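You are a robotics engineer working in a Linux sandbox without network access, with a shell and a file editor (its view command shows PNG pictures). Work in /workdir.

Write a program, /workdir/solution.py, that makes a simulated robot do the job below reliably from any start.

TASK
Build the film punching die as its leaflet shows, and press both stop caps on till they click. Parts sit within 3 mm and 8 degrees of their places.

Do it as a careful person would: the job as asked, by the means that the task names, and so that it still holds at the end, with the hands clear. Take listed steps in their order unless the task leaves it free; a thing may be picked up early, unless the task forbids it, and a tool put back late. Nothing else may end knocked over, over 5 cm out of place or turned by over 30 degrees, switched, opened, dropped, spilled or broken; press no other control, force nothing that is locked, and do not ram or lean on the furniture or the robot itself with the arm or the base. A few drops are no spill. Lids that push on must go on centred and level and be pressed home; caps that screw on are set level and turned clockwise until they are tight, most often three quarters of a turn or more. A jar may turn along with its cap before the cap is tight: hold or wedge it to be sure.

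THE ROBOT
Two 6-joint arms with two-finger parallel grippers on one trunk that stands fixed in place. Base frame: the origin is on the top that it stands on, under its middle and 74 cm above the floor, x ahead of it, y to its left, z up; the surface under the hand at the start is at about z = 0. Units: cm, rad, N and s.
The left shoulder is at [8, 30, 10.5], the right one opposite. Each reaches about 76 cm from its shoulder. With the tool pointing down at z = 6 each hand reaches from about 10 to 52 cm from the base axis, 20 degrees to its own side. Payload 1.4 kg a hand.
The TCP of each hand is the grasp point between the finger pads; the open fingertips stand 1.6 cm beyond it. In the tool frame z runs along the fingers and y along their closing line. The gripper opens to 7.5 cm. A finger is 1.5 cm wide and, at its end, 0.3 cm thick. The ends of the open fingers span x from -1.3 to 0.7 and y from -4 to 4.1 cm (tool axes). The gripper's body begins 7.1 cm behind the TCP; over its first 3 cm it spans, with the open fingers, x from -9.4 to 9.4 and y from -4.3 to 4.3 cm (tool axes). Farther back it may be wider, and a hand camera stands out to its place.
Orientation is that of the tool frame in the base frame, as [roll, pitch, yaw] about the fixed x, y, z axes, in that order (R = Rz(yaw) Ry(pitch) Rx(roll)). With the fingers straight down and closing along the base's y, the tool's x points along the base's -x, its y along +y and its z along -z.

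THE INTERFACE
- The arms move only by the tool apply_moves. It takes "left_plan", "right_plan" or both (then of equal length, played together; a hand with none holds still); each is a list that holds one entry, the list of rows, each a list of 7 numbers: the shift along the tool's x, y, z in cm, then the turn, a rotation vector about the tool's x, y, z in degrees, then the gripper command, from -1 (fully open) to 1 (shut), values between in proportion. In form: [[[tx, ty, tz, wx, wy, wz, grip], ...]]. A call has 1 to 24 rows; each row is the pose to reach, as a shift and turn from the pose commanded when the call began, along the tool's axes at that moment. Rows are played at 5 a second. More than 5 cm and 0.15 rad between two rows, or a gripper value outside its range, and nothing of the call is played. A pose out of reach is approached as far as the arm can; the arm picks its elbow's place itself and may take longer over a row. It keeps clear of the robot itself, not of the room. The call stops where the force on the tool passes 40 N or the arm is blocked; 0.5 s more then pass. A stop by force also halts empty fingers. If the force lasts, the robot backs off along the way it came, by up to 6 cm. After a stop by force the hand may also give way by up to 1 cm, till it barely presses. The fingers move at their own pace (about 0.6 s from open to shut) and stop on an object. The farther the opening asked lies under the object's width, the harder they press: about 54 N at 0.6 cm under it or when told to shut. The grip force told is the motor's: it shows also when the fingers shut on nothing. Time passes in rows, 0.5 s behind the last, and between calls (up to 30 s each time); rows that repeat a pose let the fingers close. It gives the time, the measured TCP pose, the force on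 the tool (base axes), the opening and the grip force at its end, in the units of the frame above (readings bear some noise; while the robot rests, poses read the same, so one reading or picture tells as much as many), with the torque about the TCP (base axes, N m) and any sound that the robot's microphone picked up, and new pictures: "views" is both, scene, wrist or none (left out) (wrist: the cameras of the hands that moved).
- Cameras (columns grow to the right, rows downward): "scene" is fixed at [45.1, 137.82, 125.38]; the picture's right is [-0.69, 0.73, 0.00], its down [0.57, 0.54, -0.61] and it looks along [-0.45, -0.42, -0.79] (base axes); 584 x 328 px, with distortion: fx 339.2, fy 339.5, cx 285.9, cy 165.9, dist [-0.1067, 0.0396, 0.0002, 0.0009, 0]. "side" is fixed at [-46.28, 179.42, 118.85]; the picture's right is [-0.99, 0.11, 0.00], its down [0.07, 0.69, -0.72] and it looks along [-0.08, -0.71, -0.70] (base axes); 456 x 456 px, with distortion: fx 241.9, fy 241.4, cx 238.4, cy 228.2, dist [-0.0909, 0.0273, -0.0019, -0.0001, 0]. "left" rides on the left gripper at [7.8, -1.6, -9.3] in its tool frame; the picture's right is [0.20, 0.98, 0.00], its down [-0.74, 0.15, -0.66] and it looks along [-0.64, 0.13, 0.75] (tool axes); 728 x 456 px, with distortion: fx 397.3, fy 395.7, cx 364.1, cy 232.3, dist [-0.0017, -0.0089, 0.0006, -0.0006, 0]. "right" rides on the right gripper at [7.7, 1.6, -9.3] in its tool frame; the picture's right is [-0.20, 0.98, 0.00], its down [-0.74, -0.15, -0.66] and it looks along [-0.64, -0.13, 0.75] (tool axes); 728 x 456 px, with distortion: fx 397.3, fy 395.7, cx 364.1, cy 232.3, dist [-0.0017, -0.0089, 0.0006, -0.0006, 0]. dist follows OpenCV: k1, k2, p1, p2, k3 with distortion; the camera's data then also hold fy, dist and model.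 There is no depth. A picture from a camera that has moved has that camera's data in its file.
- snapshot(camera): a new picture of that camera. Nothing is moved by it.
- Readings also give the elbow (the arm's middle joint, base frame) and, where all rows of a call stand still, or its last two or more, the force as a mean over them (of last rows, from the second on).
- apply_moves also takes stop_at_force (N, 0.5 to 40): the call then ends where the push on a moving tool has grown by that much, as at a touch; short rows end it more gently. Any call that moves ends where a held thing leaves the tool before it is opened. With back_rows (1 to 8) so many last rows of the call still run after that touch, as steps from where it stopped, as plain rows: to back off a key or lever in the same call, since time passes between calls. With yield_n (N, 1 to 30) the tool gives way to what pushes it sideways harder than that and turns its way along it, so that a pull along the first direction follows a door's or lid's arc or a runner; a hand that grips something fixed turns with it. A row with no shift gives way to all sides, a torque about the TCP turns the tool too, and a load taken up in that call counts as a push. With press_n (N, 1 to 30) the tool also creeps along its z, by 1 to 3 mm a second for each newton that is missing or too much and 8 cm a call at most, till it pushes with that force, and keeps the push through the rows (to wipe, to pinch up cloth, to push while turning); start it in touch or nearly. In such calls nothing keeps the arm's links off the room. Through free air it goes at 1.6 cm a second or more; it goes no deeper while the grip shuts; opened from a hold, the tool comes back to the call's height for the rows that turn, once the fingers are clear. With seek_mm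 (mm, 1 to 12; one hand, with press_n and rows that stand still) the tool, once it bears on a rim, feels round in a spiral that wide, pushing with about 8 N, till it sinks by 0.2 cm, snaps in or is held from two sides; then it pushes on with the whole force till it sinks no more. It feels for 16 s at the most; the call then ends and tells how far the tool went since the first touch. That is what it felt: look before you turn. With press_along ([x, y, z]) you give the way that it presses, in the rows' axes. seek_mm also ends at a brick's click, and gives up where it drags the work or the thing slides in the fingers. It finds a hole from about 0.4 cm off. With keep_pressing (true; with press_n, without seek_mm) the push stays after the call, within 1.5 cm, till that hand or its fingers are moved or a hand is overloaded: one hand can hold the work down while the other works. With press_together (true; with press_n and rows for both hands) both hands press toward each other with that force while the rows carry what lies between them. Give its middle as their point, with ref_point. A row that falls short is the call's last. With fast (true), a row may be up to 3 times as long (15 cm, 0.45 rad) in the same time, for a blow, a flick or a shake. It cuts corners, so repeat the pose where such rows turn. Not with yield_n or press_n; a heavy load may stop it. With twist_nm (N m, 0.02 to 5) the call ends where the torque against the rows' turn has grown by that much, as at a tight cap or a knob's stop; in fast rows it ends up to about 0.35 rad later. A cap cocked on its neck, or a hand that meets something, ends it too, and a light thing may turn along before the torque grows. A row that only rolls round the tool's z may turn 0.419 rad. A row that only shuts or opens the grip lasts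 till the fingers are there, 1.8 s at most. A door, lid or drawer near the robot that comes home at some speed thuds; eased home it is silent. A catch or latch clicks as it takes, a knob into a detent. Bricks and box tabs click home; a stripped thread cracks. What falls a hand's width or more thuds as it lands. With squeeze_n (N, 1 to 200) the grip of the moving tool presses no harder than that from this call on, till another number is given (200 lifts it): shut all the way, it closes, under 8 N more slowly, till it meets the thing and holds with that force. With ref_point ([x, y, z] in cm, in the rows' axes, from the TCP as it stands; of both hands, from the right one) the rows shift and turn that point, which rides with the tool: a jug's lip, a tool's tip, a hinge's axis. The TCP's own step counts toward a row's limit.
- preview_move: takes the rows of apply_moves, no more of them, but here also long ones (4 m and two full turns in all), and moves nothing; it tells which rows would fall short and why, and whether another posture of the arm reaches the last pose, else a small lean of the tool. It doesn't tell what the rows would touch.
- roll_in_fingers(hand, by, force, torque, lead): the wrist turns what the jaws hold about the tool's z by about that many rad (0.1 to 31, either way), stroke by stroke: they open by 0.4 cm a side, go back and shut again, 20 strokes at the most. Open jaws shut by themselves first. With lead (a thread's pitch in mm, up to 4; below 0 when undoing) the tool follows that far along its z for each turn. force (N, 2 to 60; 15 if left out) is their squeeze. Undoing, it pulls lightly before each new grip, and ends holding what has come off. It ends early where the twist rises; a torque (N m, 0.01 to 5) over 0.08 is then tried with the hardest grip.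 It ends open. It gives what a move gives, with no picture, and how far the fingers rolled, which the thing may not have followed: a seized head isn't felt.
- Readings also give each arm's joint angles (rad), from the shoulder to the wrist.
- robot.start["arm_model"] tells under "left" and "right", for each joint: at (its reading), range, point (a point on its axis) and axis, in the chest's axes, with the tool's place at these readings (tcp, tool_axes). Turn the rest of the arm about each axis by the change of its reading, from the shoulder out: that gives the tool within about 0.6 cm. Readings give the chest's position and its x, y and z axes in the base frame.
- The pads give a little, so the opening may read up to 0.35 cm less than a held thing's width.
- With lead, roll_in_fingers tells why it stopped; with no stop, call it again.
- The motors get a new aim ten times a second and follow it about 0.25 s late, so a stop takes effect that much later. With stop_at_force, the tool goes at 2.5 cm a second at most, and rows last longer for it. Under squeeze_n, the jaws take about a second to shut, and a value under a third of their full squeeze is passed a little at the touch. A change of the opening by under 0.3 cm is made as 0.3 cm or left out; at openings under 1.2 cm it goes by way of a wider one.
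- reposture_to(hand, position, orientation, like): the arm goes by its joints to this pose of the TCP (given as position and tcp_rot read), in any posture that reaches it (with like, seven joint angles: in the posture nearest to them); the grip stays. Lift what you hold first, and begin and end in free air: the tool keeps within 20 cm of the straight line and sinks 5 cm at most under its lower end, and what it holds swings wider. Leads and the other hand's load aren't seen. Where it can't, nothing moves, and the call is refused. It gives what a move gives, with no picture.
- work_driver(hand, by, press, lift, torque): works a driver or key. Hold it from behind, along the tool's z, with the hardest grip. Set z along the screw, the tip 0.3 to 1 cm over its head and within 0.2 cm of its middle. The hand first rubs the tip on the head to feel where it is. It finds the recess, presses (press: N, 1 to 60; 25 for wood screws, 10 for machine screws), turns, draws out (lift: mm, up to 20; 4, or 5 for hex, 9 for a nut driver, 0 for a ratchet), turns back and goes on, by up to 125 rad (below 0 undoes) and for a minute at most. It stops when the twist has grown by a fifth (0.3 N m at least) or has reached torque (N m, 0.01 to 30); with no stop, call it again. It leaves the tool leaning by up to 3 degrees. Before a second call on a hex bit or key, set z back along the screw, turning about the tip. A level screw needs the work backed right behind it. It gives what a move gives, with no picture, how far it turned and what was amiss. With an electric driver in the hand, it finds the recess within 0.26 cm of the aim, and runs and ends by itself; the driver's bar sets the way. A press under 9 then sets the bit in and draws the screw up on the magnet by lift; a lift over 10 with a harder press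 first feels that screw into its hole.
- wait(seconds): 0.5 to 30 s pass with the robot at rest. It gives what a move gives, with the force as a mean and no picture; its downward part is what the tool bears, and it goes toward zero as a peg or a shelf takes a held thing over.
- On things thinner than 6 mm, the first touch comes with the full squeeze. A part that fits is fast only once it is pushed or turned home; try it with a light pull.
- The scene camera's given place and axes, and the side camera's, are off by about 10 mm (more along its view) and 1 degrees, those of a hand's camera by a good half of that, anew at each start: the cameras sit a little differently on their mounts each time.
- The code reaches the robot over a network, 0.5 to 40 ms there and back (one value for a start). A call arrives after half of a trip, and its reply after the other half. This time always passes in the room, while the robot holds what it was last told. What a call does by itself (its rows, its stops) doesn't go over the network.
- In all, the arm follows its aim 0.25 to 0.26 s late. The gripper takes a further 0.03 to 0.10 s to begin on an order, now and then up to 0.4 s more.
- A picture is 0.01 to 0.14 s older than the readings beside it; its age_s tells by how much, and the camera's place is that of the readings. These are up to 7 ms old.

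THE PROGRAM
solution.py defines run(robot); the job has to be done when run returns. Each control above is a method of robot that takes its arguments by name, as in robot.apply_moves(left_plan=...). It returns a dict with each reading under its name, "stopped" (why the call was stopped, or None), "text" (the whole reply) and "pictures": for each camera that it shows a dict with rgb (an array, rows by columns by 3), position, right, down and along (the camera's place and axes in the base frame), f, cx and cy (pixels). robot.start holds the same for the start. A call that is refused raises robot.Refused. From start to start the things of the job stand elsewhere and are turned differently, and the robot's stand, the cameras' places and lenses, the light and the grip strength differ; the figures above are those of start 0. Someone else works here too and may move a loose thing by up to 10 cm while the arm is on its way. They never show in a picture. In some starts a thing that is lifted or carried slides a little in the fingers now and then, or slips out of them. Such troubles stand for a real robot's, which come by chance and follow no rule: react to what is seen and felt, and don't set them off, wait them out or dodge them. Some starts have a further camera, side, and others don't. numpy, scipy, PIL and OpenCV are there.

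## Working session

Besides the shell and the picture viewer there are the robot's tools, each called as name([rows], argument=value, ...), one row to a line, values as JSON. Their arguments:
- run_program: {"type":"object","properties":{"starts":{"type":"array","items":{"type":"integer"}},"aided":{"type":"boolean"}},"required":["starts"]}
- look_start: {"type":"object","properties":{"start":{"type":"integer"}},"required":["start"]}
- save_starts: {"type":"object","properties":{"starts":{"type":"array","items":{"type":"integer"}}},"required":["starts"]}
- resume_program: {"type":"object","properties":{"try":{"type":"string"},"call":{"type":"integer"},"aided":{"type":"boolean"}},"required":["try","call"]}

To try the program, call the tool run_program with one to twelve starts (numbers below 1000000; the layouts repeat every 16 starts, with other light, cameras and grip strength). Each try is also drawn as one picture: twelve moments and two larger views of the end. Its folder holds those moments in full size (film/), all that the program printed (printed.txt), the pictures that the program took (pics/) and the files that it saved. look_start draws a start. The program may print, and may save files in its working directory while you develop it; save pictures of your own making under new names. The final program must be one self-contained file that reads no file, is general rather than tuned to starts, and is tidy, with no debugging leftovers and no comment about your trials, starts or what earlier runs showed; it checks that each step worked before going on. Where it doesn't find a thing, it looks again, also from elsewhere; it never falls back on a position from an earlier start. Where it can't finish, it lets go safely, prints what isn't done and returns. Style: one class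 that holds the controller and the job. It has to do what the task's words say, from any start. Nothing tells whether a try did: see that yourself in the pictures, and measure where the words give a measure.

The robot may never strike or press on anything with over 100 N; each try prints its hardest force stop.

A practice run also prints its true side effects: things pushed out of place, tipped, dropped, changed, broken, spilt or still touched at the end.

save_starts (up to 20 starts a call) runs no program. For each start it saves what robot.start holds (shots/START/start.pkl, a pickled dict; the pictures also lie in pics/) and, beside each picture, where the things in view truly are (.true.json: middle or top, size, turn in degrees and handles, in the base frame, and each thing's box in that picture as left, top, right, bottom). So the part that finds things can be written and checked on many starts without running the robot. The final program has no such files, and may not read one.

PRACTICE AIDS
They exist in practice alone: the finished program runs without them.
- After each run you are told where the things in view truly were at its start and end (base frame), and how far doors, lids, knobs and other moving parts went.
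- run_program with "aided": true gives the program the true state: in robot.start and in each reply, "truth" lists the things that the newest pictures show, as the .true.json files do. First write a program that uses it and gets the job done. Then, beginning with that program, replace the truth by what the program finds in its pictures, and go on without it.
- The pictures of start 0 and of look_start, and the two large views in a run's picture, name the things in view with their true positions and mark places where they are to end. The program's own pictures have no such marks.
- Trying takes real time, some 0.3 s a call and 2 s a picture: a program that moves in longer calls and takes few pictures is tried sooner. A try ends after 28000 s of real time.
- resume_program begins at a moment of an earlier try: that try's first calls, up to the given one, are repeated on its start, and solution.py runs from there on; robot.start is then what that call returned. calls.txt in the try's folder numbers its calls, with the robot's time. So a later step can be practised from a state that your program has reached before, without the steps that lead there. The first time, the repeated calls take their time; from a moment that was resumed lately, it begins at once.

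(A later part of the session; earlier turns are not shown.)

```bash
cd /workdir; cat src/g_job.py
```

```text
    # ------------------------------------------------------------ following the parts by sight

    def learn(self, arm):
        """A picture that also improves the calibration."""
        view = self.look(arm)
        self.measure_marks(view, 1.7)
        self.recalibrate()
        self.settle_view(view)
        return view

    def sharpen(self, view, thing, spread):
        """Fits a standing thing, or what it stands on, anew to a picture. False if it is not there.
        A small part does not show how far away it is, so it keeps its height."""
        seen = thing.on or thing
        group = [t for t in self.things if t is seen or t.on is seen]
        movers = [t for t in group if t is seen or t.name in MARKS]
        large = seen.name in MARKS
        tilt = 0.04 * spread if large else 0.002
        turn = spread / (2 + norm(seen.kind.outline).max()) if seen.kind.turns else 1e-4
        spreads = np.array([spread, spread, spread if large or spread > 0.1 else 0.02, tilt, tilt, turn])
        best = None
        for x, y in spread * np.vstack([(0, 0), circle(0, 0, 1.2, 6), circle(0, 0, 2.4, 10)]):
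            start = shift(x, y)
            found = fit([self.sight(view, [(t.kind.shape, start @ t.pose) for t in movers], movers)], start @ seen.pose, spreads)
            found.share *= min(1, found.count / 50) if large and spread >= 0.3 else 1
            if best is None or found.share > best.share + 0.06:
                best, move = found, found.move @ start
            if best.share > GOOD_FIT or spread < 0.3:
                break
        if best.share < FAIR_FIT - 0.1 * bool(seen.kind.then):
            return False
        height = seen.pose[2, 3]
        for member in group:
            member.pose = move @ member.pose
        if not large:
            self.slide_to(view, seen, height)
        return True

    @staticmethod
    def slide_to(view, thing, height):
        """Shifts a thing along the line of sight to a height."""
        ray = carry(thing.pose, UP * thing.kind.top) - view.camera[:3, 3]
        thing.pose = shift(*ray * (height - thing.pose[2, 3]) / ray[2]) @ thing.pose

    def see_hold(self, view):
        """Fits the held part to a picture, also where it has slid in the fingers. A small part does not
        show how far away it is, so it is only shifted across the line of sight."""
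        arm = self.arms[view.hand]
        shape, pads = arm.held.kind.shape, UP * (TOUCH - 0.8)
        ray = pads - arm.mount[:3, 3]
        along = view.tool @ frame((0, np.arctan2(ray[0], ray[2]), 0), pads)
        sights = [self.sight(view, [(shape, view.tool @ arm.taken)], [arm.held])]
        depth = 0.7 if arm.held.name in MARKS else 0.002
        best = near = fit(sights, along, np.array([0.06, 0.05, 0.06 * depth, 0.002, 0.002, 0.002]))
        for slide, swing in ((0.3, 0.03), (0.6, 0.08)):
            if best.share < 0.85:
                found = fit(sights, along, np.array([slide, 0.05, slide * depth, 0.002, swing, 0.002]))
                best = found if found.share > best.share + 0.1 + abs(found.x[4]) else best
        if best.share > FAIR_FIT:
            arm.hold = inv(view.tool) @ best.move @ view.tool @ arm.taken
            arm.taken = arm.taken if best is near else arm.hold
            view.riders[1] = (shape, arm.hold)

    def offset(self, view, goal, spread=0.1):
        """How far a picture shows the held part from a goal on the base."""
        self.see_hold(view)
        if not self.sharpen(view, self.base, spread):
            self.sharpen(view, self.base, 0.5)
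        return twist(inv(self.base.pose @ goal) @ view.tool @ self.arms[view.hand].hold)[:3]

    def identify(self, name, place):
        """Looks from close by whether a small part is at a place, and which way up. It might also be
        another part that somebody has stood there. True if it is the one sought."""
        looks = [self.rate(arm, None, CLOSE_LOOKS, shift(*place), 1.0, 0.7, place + 0.5 * UP) for arm in self.arms.values()]
        plan, offers = self.best_pair(list(zip(looks, looks))), [(0.68, None, None)]
        if plan:
            plan.arm.grip = grip_for(plan.pick.openings[plan.grasp])
            self.come_down(plan.arm, plan.pick.tools[plan.grasp], 0)
            view = self.learn(plan.arm)
            self.go_up(plan.arm)
            for rest, kind in KINDS.items():
                if kind.part == name or not kind.then and rest not in MARKS:
                    yaws = np.arange(0, 2 * np.pi / kind.turns, np.pi / 6) if kind.turns else [0]
                    spread, favour = (0.5, 0.5, 0.1, 0.003, 0.003, 0.25 if kind.turns else 1e-3), 0.1 * (kind.part == name) + 0.04 * (rest == name)
                    fits = [self.fit_thing(view, rest, shift(*place) @ flat(x, y, yaw), spread) for yaw in yaws for x, y in [(0, 0), *circle(0, 0, 0.9, 5)]]
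                    offers += [(found.share * min(1, found.count / 50) + favour, rest, found.pose) for found in fits]
        _, rest, pose = max(offers, key=lambda offer: offer[0])
        if not rest or KINDS[rest].part != name:
            self.blanks.append(place[:2])
            return False
        self.add_thing(rest, flat(*pose[:2, 3], yaw_of(pose), place[2]))
        return True

    def height_over_seat(self, arm, thing):
        """How far over its seat a picture shows a part that has been let go; None if it is not in its guide."""
        view = self.look(arm)
        thing.state, thing.on, thing.mark = "placed", None, None
        self.sharpen(view, self.base, 0.2)
        tilt = 0.02 if thing.name in MARKS else 0.003
        found = self.fit_thing(view, thing.name, self.base.pose @ thing.seat, (0.03, 0.03, 0.4, tilt, tilt, 0.01), [thing])
        if found.share < FAIR_FIT:
            thing.state = "loose" if thing.name in MARKS and self.sharpen(view, thing, 0.6) else "lost"
            return None
        thing.state, thing.on, thing.pose = "seated", self.base, self.base.pose @ thing.seat
        return found.x[2]

    # ------------------------------------------------------------ picking up and setting down

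    def pick(self, thing, plan):
        arm, grasps = plan.arm, GRASPS[thing.name]
        grasp, width = grasps.poses[plan.grasp], grasps.widths[plan.grasp]

        def tips_at(height):
            return thing.pose @ shift(z=height - grasps.height) @ grasp

        def follow(view, spread):
            if not any(self.sharpen(view, thing, wide) for wide in sorted({spread, 0.6})):
                thing.state = "lost"
                raise Setback(f"the {thing.name} is not where it was seen")
            return view

        arm.grip = grip_for(width + 1.6)
        self.come_down(arm, plan.pick.tools[plan.grasp], plan.pick.rises[plan.grasp])
        follow(self.learn(arm), 0.6)
        self.settle(arm, tips_at(thing.kind.tall + 0.5), 0.15, 2)
        view = follow(self.look(arm), 0.2)
        if plan.pick.feels[plan.grasp]:
            self.settle(arm, tips_at(1.0), 0.15, 2)
            touched = self.press(arm, tips_at(0), 9)
            error = self.tool(arm)[2, 3] - tips_at(0)[2, 3]
            if touched and abs(error) > 1.5:
                raise Setback(f"the fingers do not get down beside the {thing.name}")
            self.slide_to(view, thing, thing.pose[2, 3] + error * touched)
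            self.lift(arm, grasps.height)
        self.settle(arm, tips_at(grasps.height))
        follow(self.look(arm), 0.1)
        off = twist(inv(self.tool(arm)) @ thing.pose @ grasp)
        self.open_to(arm, 0, squeeze_n=grasps.squeeze)
        if not -0.45 < arm.opening - width < 0.15:
            self.open_to(arm, width + 1.6)
            thing.state = "lost"
            raise Setback(f"the fingers did not get hold of the {thing.name}")
        # The pads square a part up and centre it; only its place and pitch between them stay as they were.
        arm.hold = arm.taken = frame((0, off[4], 0), (off[0], 0, off[2])) @ inv(grasp)
        arm.held, arm.grasp, arm.width = thing, plan.grasp, arm.opening
        thing.state, thing.on = "held", None
        self.lift(arm, plan.pick.rises[plan.grasp])
        self.go_up(arm)

    def let_go(self, arm, slack):
        thing, arm.held = arm.held, None
        thing.state, thing.pose = "lost", self.tool(arm) @ arm.hold
        self.open_to(arm, GRASPS[thing.name].widths[arm.grasp] + 2 * slack)
        return thing

    @staticmethod
    def regard(plan):
        """Regards the held part as lying in the fingers by the grasp that it is to be laid down with, which is alike."""
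        arm, poses = plan.arm, GRASPS[plan.arm.held.name].poses
        turn = poses[arm.grasp] @ inv(poses[plan.regrasp])
        arm.hold, arm.taken, arm.grasp = arm.hold @ turn, arm.taken @ turn, plan.regrasp

    def set_down(self, plan):
        """Sets the held part on the bench, at the planned spot. A slim one would topple if it were let go under strain."""
        arm, goal, then = plan.arm, plan.place.spot, plan.place.then
        self.regard(plan)
        self.come_down(arm, goal @ inv(arm.hold), OVER_PARTS)
        self.see_hold(self.learn(arm))
        tool = goal @ inv(arm.hold)
        self.settle(arm, shift(z=2.0) @ tool, 0.15, 2)
        self.press(arm, tool, 8, 1.4)
        self.settle(arm, frame(tool[:3, :3], self.tool(arm)[:3, 3] + 0.1 * UP))
        thing = self.let_go(arm, 0.7)
        pose = thing.pose @ thing.kind.own @ inv(KINDS[then].own)
        thing.pose = flat(*pose[:2, 3], yaw_of(pose))
        self.go_up(arm, OVER_PARTS - 0.15)
        if then == thing.name:
            thing.state, thing.mark, thing.set_down = "loose", Bag(pose=thing.pose), True
        else:
            self.identify(thing.kind.part, thing.pose[:3, 3])

    # ------------------------------------------------------------ seating

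    def enter(self, arm, goal, rise):
        """Brings the held part into its guide. Each time that it lands on the rim tells something about
        the error of the pictures, most of which lies along the line of sight; the next try allows for it."""
        def tool_at(error, height):
            return self.base.pose @ goal @ shift(*error + UP * height) @ inv(arm.hold)

        name, ray = arm.held.name, unit(carry(inv(arm.hold), arm.mount[:3, 3]))
        causes = np.vstack([0.04 * np.eye(3), 0.09 * ray, 0.05 * unit(ray * (1, 1, 0))])
        errors = (self.random.standard_normal((900, 5)) * self.random.choice((1, 1, 3), (900, 5))) @ causes
        errors = np.vstack([errors, -errors]) * {"die plate": 0.5, "guide plate": 0.5, "top plate": 1.5}.get(name, 1)
        weights, alike = np.ones(len(errors)), caught(errors[:, None] - errors)
        for tap in range(TAPS):
            error = np.average(errors, 0, weights * alike[(alike @ weights).argmax()])
            for height in (0.6, 0.3, 0.3):
                self.settle(arm, tool_at(error, rise + height), 0.05)
                off = self.offset(self.look(arm), goal) - error
                if norm(off[:2]) < 0.08 and off[2] < rise + 0.45:
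                    break
            self.press(arm, tool_at(error, rise - 0.1), 10)
            off = self.offset(self.look(arm), goal)
            if 0.1 < rise - (off - error)[2] < 0.6:
                self.press(arm, shift(z=-0.6) @ self.tool(arm), GRASPS[name].push + min(3 * tap, 12) * (name in TIGHT))
                off = self.offset(self.look(arm), goal)
            if rise - (off - error)[2] > 0.6:
                if norm((off - error)[:2]) < 0.6:
                    return off[2]
                self.lift(arm, rise - off[2])
            below = rise - (off - errors)[:, 2]
            weights *= (1 - 0.8 * caught(off - errors)) * (0.03 + np.exp(-0.5 * np.square((below - 0.04) / 0.09)))
            self.lift(arm, 0.4)
        raise Setback(f"the {name} does not go in")

    def tamp(self, arm, thing):
        """Presses a part that has been let go home with the shut fingertips."""
        top = carry(thing.pose, UP * thing.kind.tall)
        tool = frame(self.tool(arm)[:3, :3], top) @ shift(z=-TOUCH)
        self.settle(arm, shift(z=1.5) @ tool, 0.15, 2)
        self.open_to(arm, 0)
        self.settle(arm, shift(z=0.8) @ tool)
        self.press(arm, tool, MOST_FORCE if thing.name in TIGHT else 15)
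        self.lift(arm, 1.5)
        self.open_to(arm, 4)

    def push_home(self, arm, goal, rise):
        """Takes the held part into its guide and down it, harder each time while a tight one is not home."""
        thing, push = arm.held, GRASPS[arm.held.name].push
        if self.enter(arm, goal, rise) > 1.5:
            self.move(arm, self.base.pose @ goal @ shift(z=0.7) @ inv(arm.hold), 0.4, stop_at_force=15)
        for force in (push, 30, MOST_FORCE) if thing.name in TIGHT else (push,):
            self.press(arm, self.base.pose @ goal @ inv(arm.hold), force)
            off = self.offset(self.look(arm), goal)
            if self.is_home(thing, off[2]):
                break
        if not self.clicked and (norm(off[:2]) > 0.7 or off[2] > min(rise - 0.4, 1.0)):
            self.lift(arm, max(rise - off[2], 0) + 0.5)
            raise Setback(f"the {thing.name} is not in its guide")

    def is_home(self, thing, height):
        return self.clicked if thing.name == "cap" else height < 0.25

    def seat(self, plan, seat, rise):
        """Puts the held part on its seat, and sees (for a cap: also hears) that it is home."""
        arm, thing = plan.arm, plan.arm.held
        self.regard(plan)
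        self.come_down(arm, self.base.pose @ seat @ inv(arm.hold), rise + 1.2)
        # The top plate hides so much of the base that the calibration is the better guide.
        self.offset(self.learn(arm), seat, 0.15 if thing.name == "top plate" else 0.3)
        thing.seat, self.clicked = seat, False
        try:
            self.push_home(arm, seat, rise)
            self.let_go(arm, 0.35)
        except Setback:
            if arm.held:
                raise
            # A part that slips out here may well have fallen into its guide.
            self.open_to(arm, GRASPS[thing.name].widths[arm.grasp] + 0.7)
        self.lift(arm, max(thing.kind.top + 0.6 - GRASPS[thing.name].height, 1.5))
        height = self.height_over_seat(arm, thing)
        for _ in range(3 * (thing.name != "spring")):
            if height is not None and not self.is_home(thing, height):
                self.tamp(arm, thing)
                height = self.height_over_seat(arm, thing)
        self.go_up(arm, rise)
        if height is None:
            raise Setback(f"the {thing.name} is not on its seat")
        return self.is_home(thing, height - 0.2)

    # ------------------------------------------------------------ the job

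    def take_stock(self):
        for veer in (0, 0.25, 0.12):
            views = self.survey(veer)
            if self.named("base") and self.named("rack"):
                break
        else:
            raise Setback("the die's base or the dowel rack is nowhere to be seen")
        self.base, self.rack = self.named("base")[0], self.named("rack")[0]
        for x, y in RACK_DOWELS:
            self.add_thing("dowel", self.rack.pose @ shift(x, y)).on = self.rack
        self.find_parts(views)
        self.map_clutter(views)

    def search(self, name, effort):
        """Looks for a part: first from the stations that best see where it last was, then from all, at times shifted."""
        stations = [(arm, station) for arm in self.arms.values() for station in arm.stations]
        lost = self.named(name, "lost")
        if lost and not effort:
            points = np.c_[np.vstack([circle(*lost[-1].pose[:2, 3], radius) for radius in (3, 8)]), np.ones(32)]

            def worth(pair):
                arm, station = pair
                tool = true_tool(arm, overhead(*station))
                seen = in_sight(arm.view, tool @ arm.mount, points, [(hand_shape(7.5), tool)])
                return (seen / norm(points - (tool @ arm.mount)[:3, 3]) ** 2).sum()

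            best = sorted(map(worth, stations))[-4]
            stations = [pair for pair in stations if worth(pair) >= best]
        views = []
        for arm in self.arms.values():
            headings = [heading for _, heading in arm.stations]
            views += self.sweep(arm, [(side, min(max(heading + VEERS[effort], min(headings)), max(headings)))
                                      for owner, (side, heading) in stations if owner is arm], False)
        if name not in MARKS and any(self.identify(name, place) for place in self.find_changes(views)[:3]):
            return
        self.find_parts(views, 0.04 * effort)
        # A dowel that was lost at its hole in the rack, and shows nowhere else, is still in there.
        for thing, (x, y) in product(lost if name == "dowel" and effort else (), RACK_DOWELS):
            hole = self.rack.pose @ shift(x, y)
            if self.missing(name) and norm(hole[:2, 3] - thing.pose[:2, 3]) < 0.8:
                self.add_thing(name, hole).on = self.rack

    def put_aside(self, arm):
        """Stands the held part on a free spot, to be taken anew."""
        thing = arm.held
        pick = Bag(arm=arm, costs=np.where(np.arange(len(GRASPS[thing.name].poses)) == arm.grasp, 0, np.inf), tried={arm.grasp})
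        plan = self.best_pair([(pick, self.rate_spot(arm, thing, spot)) for spot in self.free_spots(thing)])
        if not plan:
            raise Setback(f"there is no room to set the {thing.name} down")
        self.set_down(plan)

    def free_hand(self, arm):
        self.go_up(arm, 3.0)
        if arm.held:
            self.put_aside(arm)

    def install(self, name, seat, rise):
        """Does one step of the leaflet. True once the part is seen on its seat."""
        searches, self.whim, self.blanks = 0, 0.0, []
        for _ in range(ROUNDS):
            thing = None
            try:
                for arm in self.arms.values():
                    self.free_hand(arm)
                while not self.named(name, "loose") and searches < len(VEERS):
                    searches += 1
                    self.search(name, searches - 1)
                if not self.named(name, "loose"):
                    print(f"The {name} is nowhere to be seen.")
                    break
                place = self.base.pose @ seat
                thing = min(self.named(name, "loose"), key=lambda t: norm(t.pose[:2, 3] - place[:2, 3]))
                plan = self.plan(thing, place, rise)
                if not plan:
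                    raise Setback(f"no grasp reaches the {thing.name}")
                self.pick(thing, plan)
                searches, thing = 0, None
                if plan.place.spot is None:
                    return self.seat(plan, seat, rise)
                self.set_down(plan)
            except Setback as setback:
                print(f"Trying again: {setback}.")
                self.whim = min(self.whim + 0.5, 3)
                if thing:
                    thing.troubles += 1
                    thing.state = "lost" if thing.state == "loose" and thing.troubles > 1 else thing.state
                    self.blanks += [thing.pose[:2, 3]] * (thing.state == "lost")
        return False

    def build(self):
        todo = list(STEPS)
        try:
            self.take_stock()
            while todo and self.install(*todo[0]):
                todo.pop(0)
        except (Setback, self.robot.Refused) as trouble:
            print(f"Giving up: {trouble}.")
        for arm in self.arms.values():
            try:
                self.free_hand(arm)
                self.play(arm, self.swing(arm, arm.aim, HOME))
            except (Setback, self.robot.Refused) as trouble:
                print(f"The {arm.hand} arm stays where it is: {trouble}.")
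        print("Not done: " + ", ".join(name for name, _, _ in todo) if todo else "The die is built and both caps have clicked.")


def run(robot):
    DieBuilder(robot).build()
```

```bash
cd /workdir; cat src/a_head.py src/d_arm.py src/d_grasps.py
```

```text
"""Builds the film punching die: dowels, die plate, guide plate, punches, springs, top plate, caps.

All measuring is done with the hand cameras, by fitting the edges of part models to the pictures.
The same fits calibrate the arms, whose readings are some degrees off. Units: cm, rad, N.
"""
import re
from itertools import product
from types import SimpleNamespace as Bag

import cv2
import numpy as np
from numpy.linalg import inv
from scipy.optimize import least_squares
from scipy.spatial import ConvexHull
from scipy.spatial.transform import Rotation

HANDS = ("left", "right")
UP = np.array([0.0, 0.0, 1.0])
DEG = np.pi / 180


# ---------------------------------------------------------------- frames

def frame(turn=(0, 0, 0), place=(0, 0, 0)):
    """A 4 x 4 pose from a rotation vector or matrix and a position."""
    pose = np.eye(4)
    turn = np.asarray(turn, float)
    pose[:3, :3] = turn if turn.ndim == 2 else cv2.Rodrigues(turn)[0]
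    pose[:3, 3] = place
    return pose


def flat(x, y, yaw=0.0, z=0.0):
    return frame((0, 0, yaw), (x, y, z))


def shift(x=0.0, y=0.0, z=0.0):
    return frame(place=(x, y, z))


def carry(pose, points):
    return np.asarray(points) @ pose[:3, :3].T + pose[:3, 3]


def turn_of(matrix):
    return Rotation.from_matrix(matrix.reshape(-1, 3, 3)).as_rotvec().reshape(matrix.shape[:-1])


def twist(pose):
    """Position and rotation vector of one pose or of many."""
    return np.concatenate([pose[..., :3, 3], turn_of(pose[..., :3, :3])], -1)


def untwist(x):
    return frame(x[3:], x[:3])


def yaw_of(pose):
    return np.arctan2(pose[1, 0], pose[0, 0])


def norm(v):
    return np.linalg.norm(v, axis=-1)


def unit(v):
    return v / (norm(v)[..., None] + 1e-12)


# ---------------------------------------------------------------- arm model

JOINTS = [0, 1, 3, 4, 5, 6]
# An arm's errors: each joint's offset, its sag for each N m, and a twist of the hand on its flange.
USUAL_ERRORS = np.r_[np.zeros(6), np.array([0, 0.15, 0.15, 0.8, 0.8, 0]) * DEG, np.zeros(6)]
ERROR_SPREAD = np.r_[np.full(6, 2.5 * DEG), np.array([0.01, 0.15, 0.15, 0.5, 0.5, 0.01]) * DEG, np.full(3, 0.3), np.full(3, 0.3 * DEG)]
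JOINT_PLAY = np.array([0.1, 0.1, 0.1, 0.15, 0.15, 0.15]) * DEG


def new_arm(start, hand):
    model, chest = start["arm_model"][hand], np.array(start["chest position"])
    axes = unit(np.array(model["axis"])[JOINTS])
    low, high = np.array(model["range"])[JOINTS].T
    tool = frame(Rotation.from_matrix(np.array(model["tool_axes"]).T).as_matrix(), np.array(model["tcp"]) + chest)
    return Bag(zero=np.array(model["at"])[JOINTS], low=low, high=high, axes=axes, points=np.array(model["point"])[JOINTS] + chest,
               crosses=np.cross(np.eye(3), axes[:, None]), tool=tool, errors=USUAL_ERRORS.copy())


def forward(arm, joints):
    """Tool pose, joint axes and points on them, for one set of joint angles or for many."""
    joints = np.asarray(joints, float)
    turn = np.broadcast_to(np.eye(3), joints.shape[:-1] + (3, 3))
    place, axes, points = np.zeros(joints.shape[:-1] + (3,)), [], []
    for k in range(6):
        axes.append(turn @ arm.axes[k])
        points.append(turn @ arm.points[k] + place)
        angle = (joints[..., k] - arm.zero[k])[..., None, None]
        turn = turn @ (np.eye(3) + np.sin(angle) * arm.crosses[k] + (1 - np.cos(angle)) * arm.crosses[k] @ arm.crosses[k])
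        place = points[-1] - turn @ arm.points[k]
    pose = np.zeros(joints.shape[:-1] + (4, 4))
    pose[..., :3, :3], pose[..., :3, 3], pose[..., 3, 3] = turn, place, 1
    return pose @ arm.tool, np.stack(axes, -2), np.stack(points, -2)


def inverse(arm, goal, joints=None, low=None, high=None):
    """Joint angles for one tool pose or for many, and how far each stays off (cm)."""
    low, high = (arm.low, arm.high) if low is None else (low, high)
    if joints is None:
        heading = np.arctan2(goal[..., 1, 3] - arm.points[0, 1], goal[..., 0, 3] - arm.points[0, 0])
        roll = (heading - np.arctan2(goal[..., 1, 1], goal[..., 0, 1]) + np.pi / 2 + np.pi) % (2 * np.pi) - np.pi
        joints = np.zeros(heading.shape + (6,)) + (0, 0.5, 1.6, 1.0, 1.57, 0)
        joints[..., 0], joints[..., 5] = heading * arm.axes[0, 2], np.clip(-roll * np.sign(arm.axes[5, 2]), -2, 2)
    joints = np.zeros(goal.shape[:-2] + (6,)) + joints
    for _ in range(25):
        pose, axes, points = forward(arm, joints)
        turn = turn_of(goal[..., :3, :3] @ np.swapaxes(pose[..., :3, :3], -1, -2))
        miss = np.concatenate([goal[..., :3, 3] - pose[..., :3, 3], 20 * turn], -1)
        if norm(miss).max() < 1e-3:
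            break
        slopes = np.concatenate([np.cross(axes, pose[..., None, :3, 3] - points), 20 * axes], -1)
        step = np.linalg.solve(slopes @ np.swapaxes(slopes, -1, -2) + np.eye(6), slopes @ miss[..., None])[..., 0]
        joints = np.clip(joints + step / np.maximum(1, np.abs(step).max(-1, keepdims=True) / 0.4), low, high)
    return joints, norm(miss)


def gravity(arm, joints):
    """About the torques (N m) that the arm's own weight puts on its joints."""
    pose, axes, points = forward(arm, joints)
    middles = (points[..., 1:5, :] + points[..., 2:, :]) / 2
    centres = np.concatenate([middles, (pose @ (-3.0, 0, -10, 1))[..., None, :3]], -2)
    weights = np.triu(np.ones((6, 6)))[:, 1:] * (14.7, 9.8, 4.4, 3.9, 7.8)
    levers = weights @ centres - weights.sum(1)[:, None] * points
    return (np.cross(levers, -UP) * axes).sum(-1) / 100


def true_tool(arm, joints, errors=None, torques=None):
    """Where the tool is when the joints read so."""
    errors = arm.errors if errors is None else errors
    torques = gravity(arm, joints) if torques is None else torques
    return forward(arm, joints + errors[:6] + errors[6:12] * torques)[0] @ untwist(errors[12:])


def joints_for(arm, goal, joints=None):
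    """What the joints must read for the tool to be at one pose or many, and how far it stays off."""
    bias = arm.errors[:6] + arm.errors[6:12] * gravity(arm, arm.zero if joints is None else joints)
    goal = goal @ inv(untwist(arm.errors[12:]))
    true, miss = inverse(arm, goal, None if joints is None else joints + bias, arm.low + bias - 0.02, arm.high + bias + 0.02)
    joints = true - arm.errors[:6] - arm.errors[6:12] * gravity(arm, true - bias)
    return joints, miss + 30 * np.maximum(0, np.maximum(arm.low - joints, joints - arm.high).max(-1))


def play_about(arm, joints, origin):
    """Covariance of the twist about origin that the joints' play causes."""
    _, axes, points = forward(arm, joints)
    effect = np.c_[np.cross(axes, origin[:3, 3] - points) @ origin[:3, :3], axes @ origin[:3, :3]] * JOINT_PLAY[:, None]
    return effect.T @ effect + np.diag(np.square([0.02] * 3 + [0.03 * DEG] * 3))


def new_sighting(arm, view, camera, mark, pose, info):
    """A mark's pose as one picture shows it, with its weights."""
    cover = inv(info + np.diag(1 / np.square([3, 3, 3, 0.3, 0.3, 0.3]))) + play_about(arm, view.joints, pose)
    return Bag(hand=view.hand, joints=view.joints, torques=gravity(arm, view.joints), mark=mark, seen=inv(camera) @ pose,
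               weights=inv(np.linalg.cholesky(cover)), miss=0.0)


def calibrate(arms, sightings):
    """Fits the arms' errors and the places of the marks (things that lie flat) to all sightings."""
    marks = list({id(s.mark): s.mark for s in sightings}.values())
    index = {id(mark): k for k, mark in enumerate(marks)}
    size = len(USUAL_ERRORS)
    groups = []
    for k, hand in enumerate(HANDS):
        own = [s for s in sightings if s.hand == hand]
        if own:
            groups.append(Bag(arm=arms[hand], own=own, span=slice(k * size, (k + 1) * size), marks=[index[id(s.mark)] for s in own],
                              **{name: np.array([getattr(s, name) for s in own]) for name in ("joints", "torques", "seen", "weights")}))

    def misses(x):
        poses = np.array([flat(*place) for place in x[2 * size:].reshape(-1, 3)])
        seen = [true_tool(g.arm, g.joints, x[g.span], g.torques) @ g.arm.mount @ g.seen for g in groups]
        return np.vstack([(g.weights @ twist(inv(pose) @ poses[g.marks])[..., None])[..., 0] for g, pose in zip(groups, seen)])

    x = np.concatenate([arms[hand].errors for hand in HANDS] + [(*mark.pose[:2, 3], yaw_of(mark.pose)) for mark in marks])
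    usual = np.r_[USUAL_ERRORS, USUAL_ERRORS, x[2 * size:]]
    prior = np.diag(1 / np.square(np.r_[ERROR_SPREAD, ERROR_SPREAD, np.full(3 * len(marks), 30.0)]))
    for _ in range(12):
        miss = misses(x)
        slopes = np.stack([(misses(x + 1e-5 * way) - miss).ravel() / 1e-5 for way in np.eye(len(x))], 1)
        scale = max(4.0, 1.5 * np.median(norm(miss)))
        weight = np.repeat(1 / (1 + np.square(norm(miss) / scale)), 6)
        normal = slopes.T @ (slopes * weight[:, None]) + prior
        step = np.linalg.solve(normal, prior @ (usual - x) - slopes.T @ (weight * miss.ravel()))
        x = x + step
        if step @ normal @ step < 0.5:
            break
    for sighting, miss in zip([s for g in groups for s in g.own], norm(misses(x))):
        sighting.miss = miss
    for g in groups:
        g.arm.errors = x[g.span]
    for mark, place in zip(marks, x[2 * size:].reshape(-1, 3)):
        mark.pose = flat(*place)


# ---------------------------------------------------------------- grasps and seats

DOWN = frame((0, np.pi, 0))
OVER_PARTS = 4.7
# How far the hand leans about its closing line, the camera's side down. A fallen part is taken with the
# other side as far down as it goes, and set down a quarter turn further.
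PITCHES = (0.0, 0.17, -0.17, 0.35, -0.35, 0.55, -0.55, -0.7)
RIGHTING_PITCH = -0.62


def grasps_of(name, height, squeeze=200, push=0, middle=0.0):
    """All ways to take a part from above, with the fingertips at a height over its foot. A lying one is
    taken by its ends only where it has come to rest against something."""
    kind = KINDS[name]
    size = np.ptp(kind.outline, axis=0)
    long, lying = size[0] > 7, kind.then == kind.part
    yaws = np.arange(0, 360, 180 if long or lying else 90 if kind.turns else 15) * DEG
    pitches, ahead = (PITCHES[:5] + (RIGHTING_PITCH,), -0.45) if kind.then else (PITCHES, 0.6)
    ways = list(product(yaws, pitches, (0, -2.5, 2.5) if long else (0,)))
    yaw, pitch, slide = np.array(ways + list(product((np.pi / 2, -np.pi / 2), PITCHES[:3], (0, 0.45))) * lying).T
    endwise = np.abs(np.sin(yaw)) > 0.9
    poses = np.array([flat(x, 0, y, height + 0.75 * abs(np.sin(p))) @ shift(s + ahead * np.tan(p)) @ frame((0, -p, 0)) @ DOWN @ shift(z=-TOUCH)
                      for x, y, p, s in zip(middle * ~endwise, yaw, pitch, slide)])
    apart = (yaw[:, None] - yaw) * kind.turns / (2 * np.pi)
    alike = (pitch[:, None] == pitch) & (slide[:, None] == slide) & (np.abs(apart - np.rint(apart)) < 1e-6)
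    costs = np.abs(pitch) * (3 + 3 * (pitch > 0) * (not long)) + 2.5 * (pitch < RIGHTING_PITCH) + 0.4 * np.abs(slide) + 4 * lying * endwise
    return Bag(poses=poses, widths=np.where(endwise, *size), costs=costs, alike=alike,
               righting=(yaw == 0) & (pitch == RIGHTING_PITCH), height=height, squeeze=squeeze, push=push)


def righted(kind):
    """The pose of a fallen part that has been turned a quarter back. A low one is left leaning, to keep the camera off the bench."""
    lean = 10 * DEG if KINDS[kind.then].tall < 3.1 else 0
    pose = KINDS[kind.then].own @ inv(kind.own) @ frame((0, lean, 0))
    return shift(z=-carry(pose, kind.shape.corners)[:, 2].min()) @ pose


# For each part: the height of the fingertips over its foot, the squeeze, the push that takes it home, and where along x it is taken.
GRASPS = {name: grasps_of(name, *how) for name, *how in (
    ("dowel", RACK_TOP + 0.25, 200, 20), ("die plate", 0.15, 200, 12), ("guide plate", 0.15, 200, 12),
    ("pilot punch", SHANK + 0.35, 200, 12), ("square punch", SHANK + 0.35, 200, 12), ("window punch", SHANK + 0.35, 200, 12),
    ("spring", 1.8, 20, 10), ("top plate", 0.15, 200, 10), ("cap", 0.3, 40, 20),
    ("lying dowel", 0.1), ("lying spring", 0.4, 20), ("lying cap", 0.35, 40, 0, -0.5),
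    ("lying pilot punch", 0.15, 200, 0, 0.45), ("lying square punch", 0.15, 200, 0, 0.45),
    ("lying window punch", 0.6, 200, 0, 0.45), ("edgewise window punch", 0.6, 200, 0, 0.45),
    ("upturned cap", 0.3, 40), ("upturned pilot punch", 0.3), ("upturned square punch", 0.3), ("upturned window punch", 0.3))}
CLOSE_LOOKS = grasps_of("spring", OVER_PARTS)
PLATE_SEAT = flat(0, 0, -np.pi / 2)
# The leaflet's steps: the part, its seat in the base's frame, and how far over the seat it meets its guide.
STEPS = (
    ("dowel", flat(0, DOWEL_Y, 0, 0.8), 1.4),
    ("dowel", flat(0, -DOWEL_Y, 0, 0.8), 1.4),
    ("die plate", PLATE_SEAT @ shift(z=BASE_TOP), 2.6),
    ("guide plate", PLATE_SEAT @ shift(z=BASE_TOP + 1.0), 1.6),
    ("pilot punch", PLATE_SEAT @ shift(*PILOT_AT, 4.0 - SHANK), SHANK),
    ("square punch", PLATE_SEAT @ shift(*SQUARE_AT, 4.0 - SHANK), SHANK),
    ("window punch", PLATE_SEAT @ shift(*WINDOW_AT, 4.0 - SHANK), SHANK),
    ("spring", flat(0, PILLAR_Y, 0, BASE_TOP), PILLAR_TOP - BASE_TOP),
    ("spring", flat(0, -PILLAR_Y, 0, BASE_TOP), PILLAR_TOP - BASE_TOP),
    ("top plate", PLATE_SEAT @ shift(z=6.0), PILLAR_TOP - 6.0),
    ("cap", flat(0, PILLAR_Y, 0, 7.3), PILLAR_TOP - 7.3),
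    ("cap", flat(0, -PILLAR_Y, 0, 7.3), PILLAR_TOP - 7.3),
)
PARTS = [name for name, _, _ in STEPS]
```

```bash
cd /workdir; cat src/b_shapes.py
```

```text
# ---------------------------------------------------------------- shapes
# A shape has sharp edges (sample points and directions), rods (cylinders along z of the rods' frame, whose
# outline depends on the eye) and convex solids (half-spaces) that hide things and stand in the way.

def new_shape():
    return Bag(points=np.zeros((0, 3)), ways=np.zeros((0, 3)), rods=[], rod_frame=np.eye(4), solids=[], corners=np.zeros((0, 3)))


def moved(shape, pose):
    return Bag(points=carry(pose, shape.points), ways=shape.ways @ pose[:3, :3].T, rods=shape.rods, rod_frame=pose @ shape.rod_frame,
               solids=[planes @ inv(pose) for planes in shape.solids], corners=carry(pose, shape.corners))


def add_line(shape, a, b, gap=0.3):
    a, b = np.array(a, float), np.array(b, float)
    count = max(3, int(norm(b - a) / gap))
    along = np.arange(1, count + 1)[:, None] / (count + 1)
    shape.points = np.vstack([shape.points, a + along * (b - a)])
    shape.ways = np.vstack([shape.ways, np.tile(unit(b - a), (count, 1))])


def oblong(x, y, length, width):
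    return np.array([(x + a * length / 2, y + b * width / 2) for a, b in ((-1, -1), (1, -1), (1, 1), (-1, 1))])


def circle(x, y, radius, count=16):
    angle = np.arange(count) * 2 * np.pi / count
    return np.c_[x + radius * np.cos(angle), y + radius * np.sin(angle)]


def add_outline(shape, outline, z, gap=0.25):
    for a, b in zip(outline, np.roll(outline, -1, 0)):
        add_line(shape, (*a, z), (*b, z), gap)


def add_ring(shape, x, y, radius, z, count=16):
    ring = circle(0, 0, 1, count)
    shape.points = np.vstack([shape.points, np.c_[ring * radius + (x, y), np.full(count, z)]])
    shape.ways = np.vstack([shape.ways, np.c_[-ring[:, 1], ring[:, 0], np.zeros(count)]])


def add_solid(shape, corners):
    shape.solids.append(np.unique(ConvexHull(corners).equations.round(6), axis=0))
    shape.corners = np.vstack([shape.corners, corners])


def add_prism(shape, outline, low, high):
    add_solid(shape, np.array([(x, y, z) for x, y in outline for z in (low, high)]))


def add_block(shape, outline, low, high, gap, foot_gap=None):
    add_prism(shape, outline, low, high)
    add_outline(shape, outline, high, gap)
    if foot_gap:
        add_outline(shape, outline, low, foot_gap)


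def add_rod(shape, x, y, radius, low, high, gap=0.2):
    shape.rods.append((x, y, radius, np.linspace(low, high, max(3, int((high - low) / gap)) + 2)[1:-1]))
    add_prism(shape, circle(x, y, radius), low, high)


BASE_TOP, PILLAR_TOP, PILLAR_Y, DOWEL_Y = 2.2, 8.5, 7.8, 5.0
RACK_TOP, RACK_DOWELS = 1.6, ((-2.6, 2.4), (-2.6, -2.4))
WINDOW_AT, SQUARE_AT, PILOT_AT = (1.95, -0.7), (-1.3, -0.2), (-3.3, 0.9)
PUNCH_TALL, SHANK = 3.3, 1.5


def base_shape():
    shape = new_shape()
    add_block(shape, oblong(0, 0, 8.4, 19.2), 0.6, BASE_TOP, 0.45)
    add_prism(shape, oblong(0, 0, 9.0, 19.8), 0, 0.6)
    for side in (-1, 1):
        add_rod(shape, 0, side * PILLAR_Y, 0.6, BASE_TOP, PILLAR_TOP - 0.15, 0.45)
        add_ring(shape, 0, side * PILLAR_Y, 0.45, PILLAR_TOP)
        add_ring(shape, 0, side * DOWEL_Y, 0.42, BASE_TOP, 20)
        for x in (-3.2, 3.2):
            add_ring(shape, x, side * 8.4, 0.35, BASE_TOP + 0.03, 12)
    return shape


def rack_shape():
    shape = new_shape()
    add_block(shape, oblong(0, 0, 8.8, 13.2), 0, RACK_TOP, 0.45, 0.9)
    add_outline(shape, oblong(2.4, 4.2, 2.27, 2.66), RACK_TOP)
    add_outline(shape, oblong(2.4, -0.4, 1.16, 1.16), RACK_TOP)
    add_ring(shape, 2.4, -4.4, 0.375, RACK_TOP, 12)
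    for y in (-5.6, 5.6):
        add_ring(shape, -3.4, y, 0.35, RACK_TOP + 0.03, 12)
    return shape


def plate_shape(thick):
    shape = new_shape()
    add_block(shape, oblong(0, 0, 12.0, 5.6), 0, thick, 0.4, 0.8)
    for x in (-DOWEL_Y, DOWEL_Y):
        add_ring(shape, x, 0, 0.43, thick)
    add_outline(shape, oblong(*WINDOW_AT, 2.56, 2.18), thick)
    add_outline(shape, oblong(*SQUARE_AT, 1.06, 1.06), thick, 0.2)
    add_ring(shape, *PILOT_AT, 0.32, thick, 12)
    return shape


def top_plate_shape():
    shape = new_shape()
    add_block(shape, oblong(0, 0, 18.4, 4.8), 0, 1.2, 0.45, 0.9)
    for x in (-PILLAR_Y, PILLAR_Y):
        add_ring(shape, x, 0, 0.64, 1.2, 24)
    return shape


def dowel_shape():
    shape = new_shape()
    add_rod(shape, 0, 0, 0.4, 0.12, 3.88)
    for radius, z in ((0.28, 4.0), (0.4, 3.88), (0.4, 0.12)):
        add_ring(shape, 0, 0, radius, z)
    return shape


def block_punch_shape(length, width, pose=np.eye(4)):
    """Its sides mirror what is round them, so it is mostly the upper faces that count."""
    shape = new_shape()
    for inset, low, high in ((0.02, SHANK, PUNCH_TALL), (0.48, 0, SHANK)):
        corners = carry(pose, [(x, y, z) for x, y in oblong(0, 0, length - inset, width - inset) for z in (low, high)])
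        low, high = corners.min(0), corners.max(0)
        add_block(shape, oblong(*(low + high)[:2] / 2, *(high - low)[:2]), low[2], high[2], 0.1, 0.3 if inset > 0.1 else 0.6)
    return shape


def pilot_shape(gap=0.5):
    shape = new_shape()
    add_rod(shape, 0, 0, 0.65, SHANK, PUNCH_TALL - 0.12, gap)
    add_rod(shape, 0, 0, 0.28, 0, SHANK, gap)
    add_ring(shape, 0, 0, 0.53, PUNCH_TALL, 24)
    add_ring(shape, 0, 0, 0.65, PUNCH_TALL - 0.12, 32)
    add_ring(shape, 0, 0, 0.28, 0, 12)
    if gap < 0.5:
        add_ring(shape, 0, 0, 0.65, SHANK, 32)
    return shape


def spring_shape():
    shape = new_shape()
    add_rod(shape, 0, 0, 1.05, 0.2, 3.5)
    add_ring(shape, 0, 0, 0.68, 3.6)
    add_ring(shape, 0, 0, 1.07, 3.5, 24)
    add_ring(shape, 0, 0, 1.05, 0.2, 24)
    return shape


def cap_shape():
    shape = new_shape()
    add_rod(shape, 0, 0, 1.0, 0, 1.47)
    add_prism(shape, circle(0, 0, 0.7), 1.47, 1.8)
    add_ring(shape, 0, 0, 0.7, 1.8, 12)
    add_ring(shape, 0, 0, 0.99, 1.47, 24)
    add_ring(shape, 0, 0, 0.99, 0, 32)
    add_ring(shape, 0, 0, 0.61, 0, 24)
    return shape


# Where the fingertips are seen to end, and where they touch.
TIP, TOUCH = 1.6, 2.0
# Cuts through a finger: height over its tip, front x, back x, thickness.
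FINGER = np.array([(0.0, 0.7, -0.8, 0.174), (2.674, 0.728, -3.1, 0.638), (6.0, 0.763, -6.2, 2.012), (8.7, 0.8, -9.4, 3.1)])


def hand_shape(opening):
    """The gripper as something that hides things from its own camera, in the tool frame."""
    shape = new_shape()
    for side in (-1, 1):
        for cuts in (FINGER[:2], FINGER[1:]):
            add_solid(shape, np.array([(x, side * (opening / 2 + y), TIP - h) for h, front, back, thick in cuts
                                       for x in (front, back) for y in (-0.1, thick)]))
    add_prism(shape, oblong(-4.2, 0, 10.6, 14), -10, -6.1)
    return shape


def finger_outline(opening):
    """The edges of the fingers that stand out against the background."""
    shape = new_shape()
    for side in (-1, 1):
        pad = side * opening / 2
        outer = [(front, pad + side * thick, TIP - h) for h, front, _, thick in FINGER]
        add_line(shape, outer[0], outer[1], 0.15)
        add_line(shape, outer[1], outer[2], 0.25)
        add_line(shape, (0.7, pad, TIP + 0.018), (0.7, pad + side * 0.2, TIP + 0.018))
        if opening > 5:
            add_line(shape, (-1.134, pad, TIP - 0.3), (-3.839, pad + side * 0.017, TIP - 4))
            add_line(shape, (0.6, pad - side * 0.1, TIP), (-0.5, pad - side * 0.1, TIP), 0.2)
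    return shape


def edge_samples(shape, eye):
    points, ways, eye = [shape.points], [shape.ways], carry(inv(shape.rod_frame), eye)
    for x, y, radius, heights in shape.rods:
        toward = eye[:2] - (x, y)
        spread = np.arccos(min(1.0, radius / norm(toward)))
        for angle in np.arctan2(toward[1], toward[0]) + np.array([-spread, spread]):
            foot = np.array([x + radius * np.cos(angle), y + radius * np.sin(angle), 0])
            points.append(carry(shape.rod_frame, foot + heights[:, None] * UP))
            ways.append(np.tile(shape.rod_frame[:3, 2], (len(heights), 1)))
    return np.vstack(points), np.vstack(ways)


def hidden(shape, pose, eye, points, margin=0.06):
    """Which of the points a shape, grown by a margin, hides from the eye."""
    back = inv(pose)
    eye, rays = carry(back, eye), (points - eye) @ pose[:3, :3]
    out = np.zeros(len(points), bool)
    for planes in shape.solids:
        slope = rays @ planes[:, :3].T
        cross = -(planes[:, :3] @ eye + planes[:, 3] - margin) / np.where(np.abs(slope) < 1e-9, 1e-9, slope)
        enter = np.where(slope <= -1e-9, cross, 0).max(1)
        leave = np.where(slope > -1e-9, cross, 1).min(1)
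        out |= np.maximum(enter, 0) < np.minimum(leave, 1)
    return out


def gap_to(shape, pose, points):
    """How far the points lie outside a shape. Heights are known best, so a gap over it counts fourfold."""
    local = carry(inv(pose), points)
    weights = [1 + 3 * (planes[:, :3] @ pose[2, :3] > 0.9) for planes in shape.solids]
    return np.min([((local @ planes[:, :3].T + planes[:, 3]) * weight).max(-1) for planes, weight in zip(shape.solids, weights)], 0)


def hand_points(opening):
    """Points on the fingers and on the underside of the gripper and its camera, in the tool frame."""
    points = [(x, y, -7.1) for x in np.linspace(-9.4, 1.5, 8) for y in np.linspace(-4.3, 4.3, 6)]
    points += [(x, y, z) for x, z in ((3, -8), (4.6, -8), (6.2, -8), (7.8, -7.8), (9.6, -9.0)) for y in np.linspace(-3, 3, 5)]
    for h in (TIP - TOUCH, 0, 0.5, 1.1, 1.8, 2.7, 3.6, 4.5, 5.5, 6.5):
        back, thick = -0.8 - 1.32 * max(h, 0), np.interp(h, FINGER[:, 0], FINGER[:, 3])
        points += [(x, side * (opening / 2 + y), TIP - h) for x in np.linspace(back, 0.7, 3 + int(1.3 * h)) for y in (-0.1, thick) for side in (-1, 1)]
    return np.array(points)


def kind(part, shape, colour, top, outline, turns):
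    """What a thing looks like from above: its colour, the height and outline of its top, and in how
    many turns it looks alike (0: round)."""
    tall = max(top, shape.corners[:, 2].max())
    return Bag(part=part, shape=shape, colour=colour, top=top, tall=tall, outline=outline, turns=turns, own=np.eye(4), then=None)


BLOCKS = {"square punch": (1.5, 1.5), "window punch": (3.0, 2.6)}
KINDS = {name: kind(name, *looks) for name, *looks in (
    ("base", base_shape(), "pale", BASE_TOP, oblong(0, 0, 8.4, 19.2), 2),
    ("rack", rack_shape(), "pale", RACK_TOP, oblong(0, 0, 8.8, 13.2), 1),
    ("dowel", dowel_shape(), "pale", 4.0, circle(0, 0, 0.4), 0),
    ("die plate", plate_shape(1.0), "dark", 1.0, oblong(0, 0, 12, 5.6), 1),
    ("guide plate", plate_shape(0.8), "yellow", 0.8, oblong(0, 0, 12, 5.6), 1),
    ("pilot punch", pilot_shape(), "pale", PUNCH_TALL, circle(0, 0, 0.65), 0),
    ("square punch", block_punch_shape(1.5, 1.5), "pale", PUNCH_TALL, oblong(0, 0, 1.5, 1.5), 4),
    ("window punch", block_punch_shape(3.0, 2.6), "pale", PUNCH_TALL, oblong(0, 0, 3.0, 2.6), 2),
    ("spring", spring_shape(), "yellow", 3.7, circle(0, 0, 1.05), 0),
    ("top plate", top_plate_shape(), "red", 1.2, oblong(0, 0, 18.4, 4.8), 2),
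    ("cap", cap_shape(), "dark", 1.6, circle(0, 0, 1.0), 0))}


def fallen(part, quarters, yaw, turns, then):
    """A small part that has been yawed and then tipped over about y by quarter turns. One quarter turn
    back makes it the kind named by then. The part's own frame lies at the pose own."""
    upright = KINDS[part]
    width = np.ptp(upright.outline @ flat(0, 0, yaw)[:2, :2].T, axis=0)
    turn = frame((0, quarters * np.pi / 2, 0)) @ flat(0, 0, yaw)
    if quarters == 1:
        own, outline = shift(-upright.tall / 2, 0, width[0] / 2) @ turn, oblong(0, 0, upright.tall, width[1])
        top = width[0] * (1 if upright.turns else 0.7)
    else:
        own, outline, top = shift(z=upright.tall) @ turn, oblong(0, 0, *width) if turns else upright.outline, upright.tall
    shape = block_punch_shape(*BLOCKS[part], own) if part in BLOCKS else moved(pilot_shape(0.15) if part == "pilot punch" else upright.shape, own)
    out = kind(part, shape, upright.colour, top, outline, turns)
    out.own, out.then = own, then
    return out


KINDS.update({f"{how} {part}": fallen(part, *rest) for how, part, *rest in (
    ("lying", "dowel", 1, 0, 2, "dowel"),
    ("lying", "spring", 1, 0, 2, "spring"),
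    ("lying", "cap", 1, 0, 1, "cap"),
    ("lying", "pilot punch", 1, 0, 1, "pilot punch"),
    ("lying", "square punch", 1, 0, 1, "square punch"),
    ("lying", "window punch", 1, np.pi / 2, 1, "window punch"),
    ("edgewise", "window punch", 1, 0, 1, "window punch"),
    ("upturned", "cap", 2, 0, 0, "lying cap"),
    ("upturned", "pilot punch", 2, 0, 0, "lying pilot punch"),
    ("upturned", "square punch", 2, 0, 4, "lying square punch"),
    ("upturned", "window punch", 2, np.pi / 2, 2, "lying window punch"))})
```

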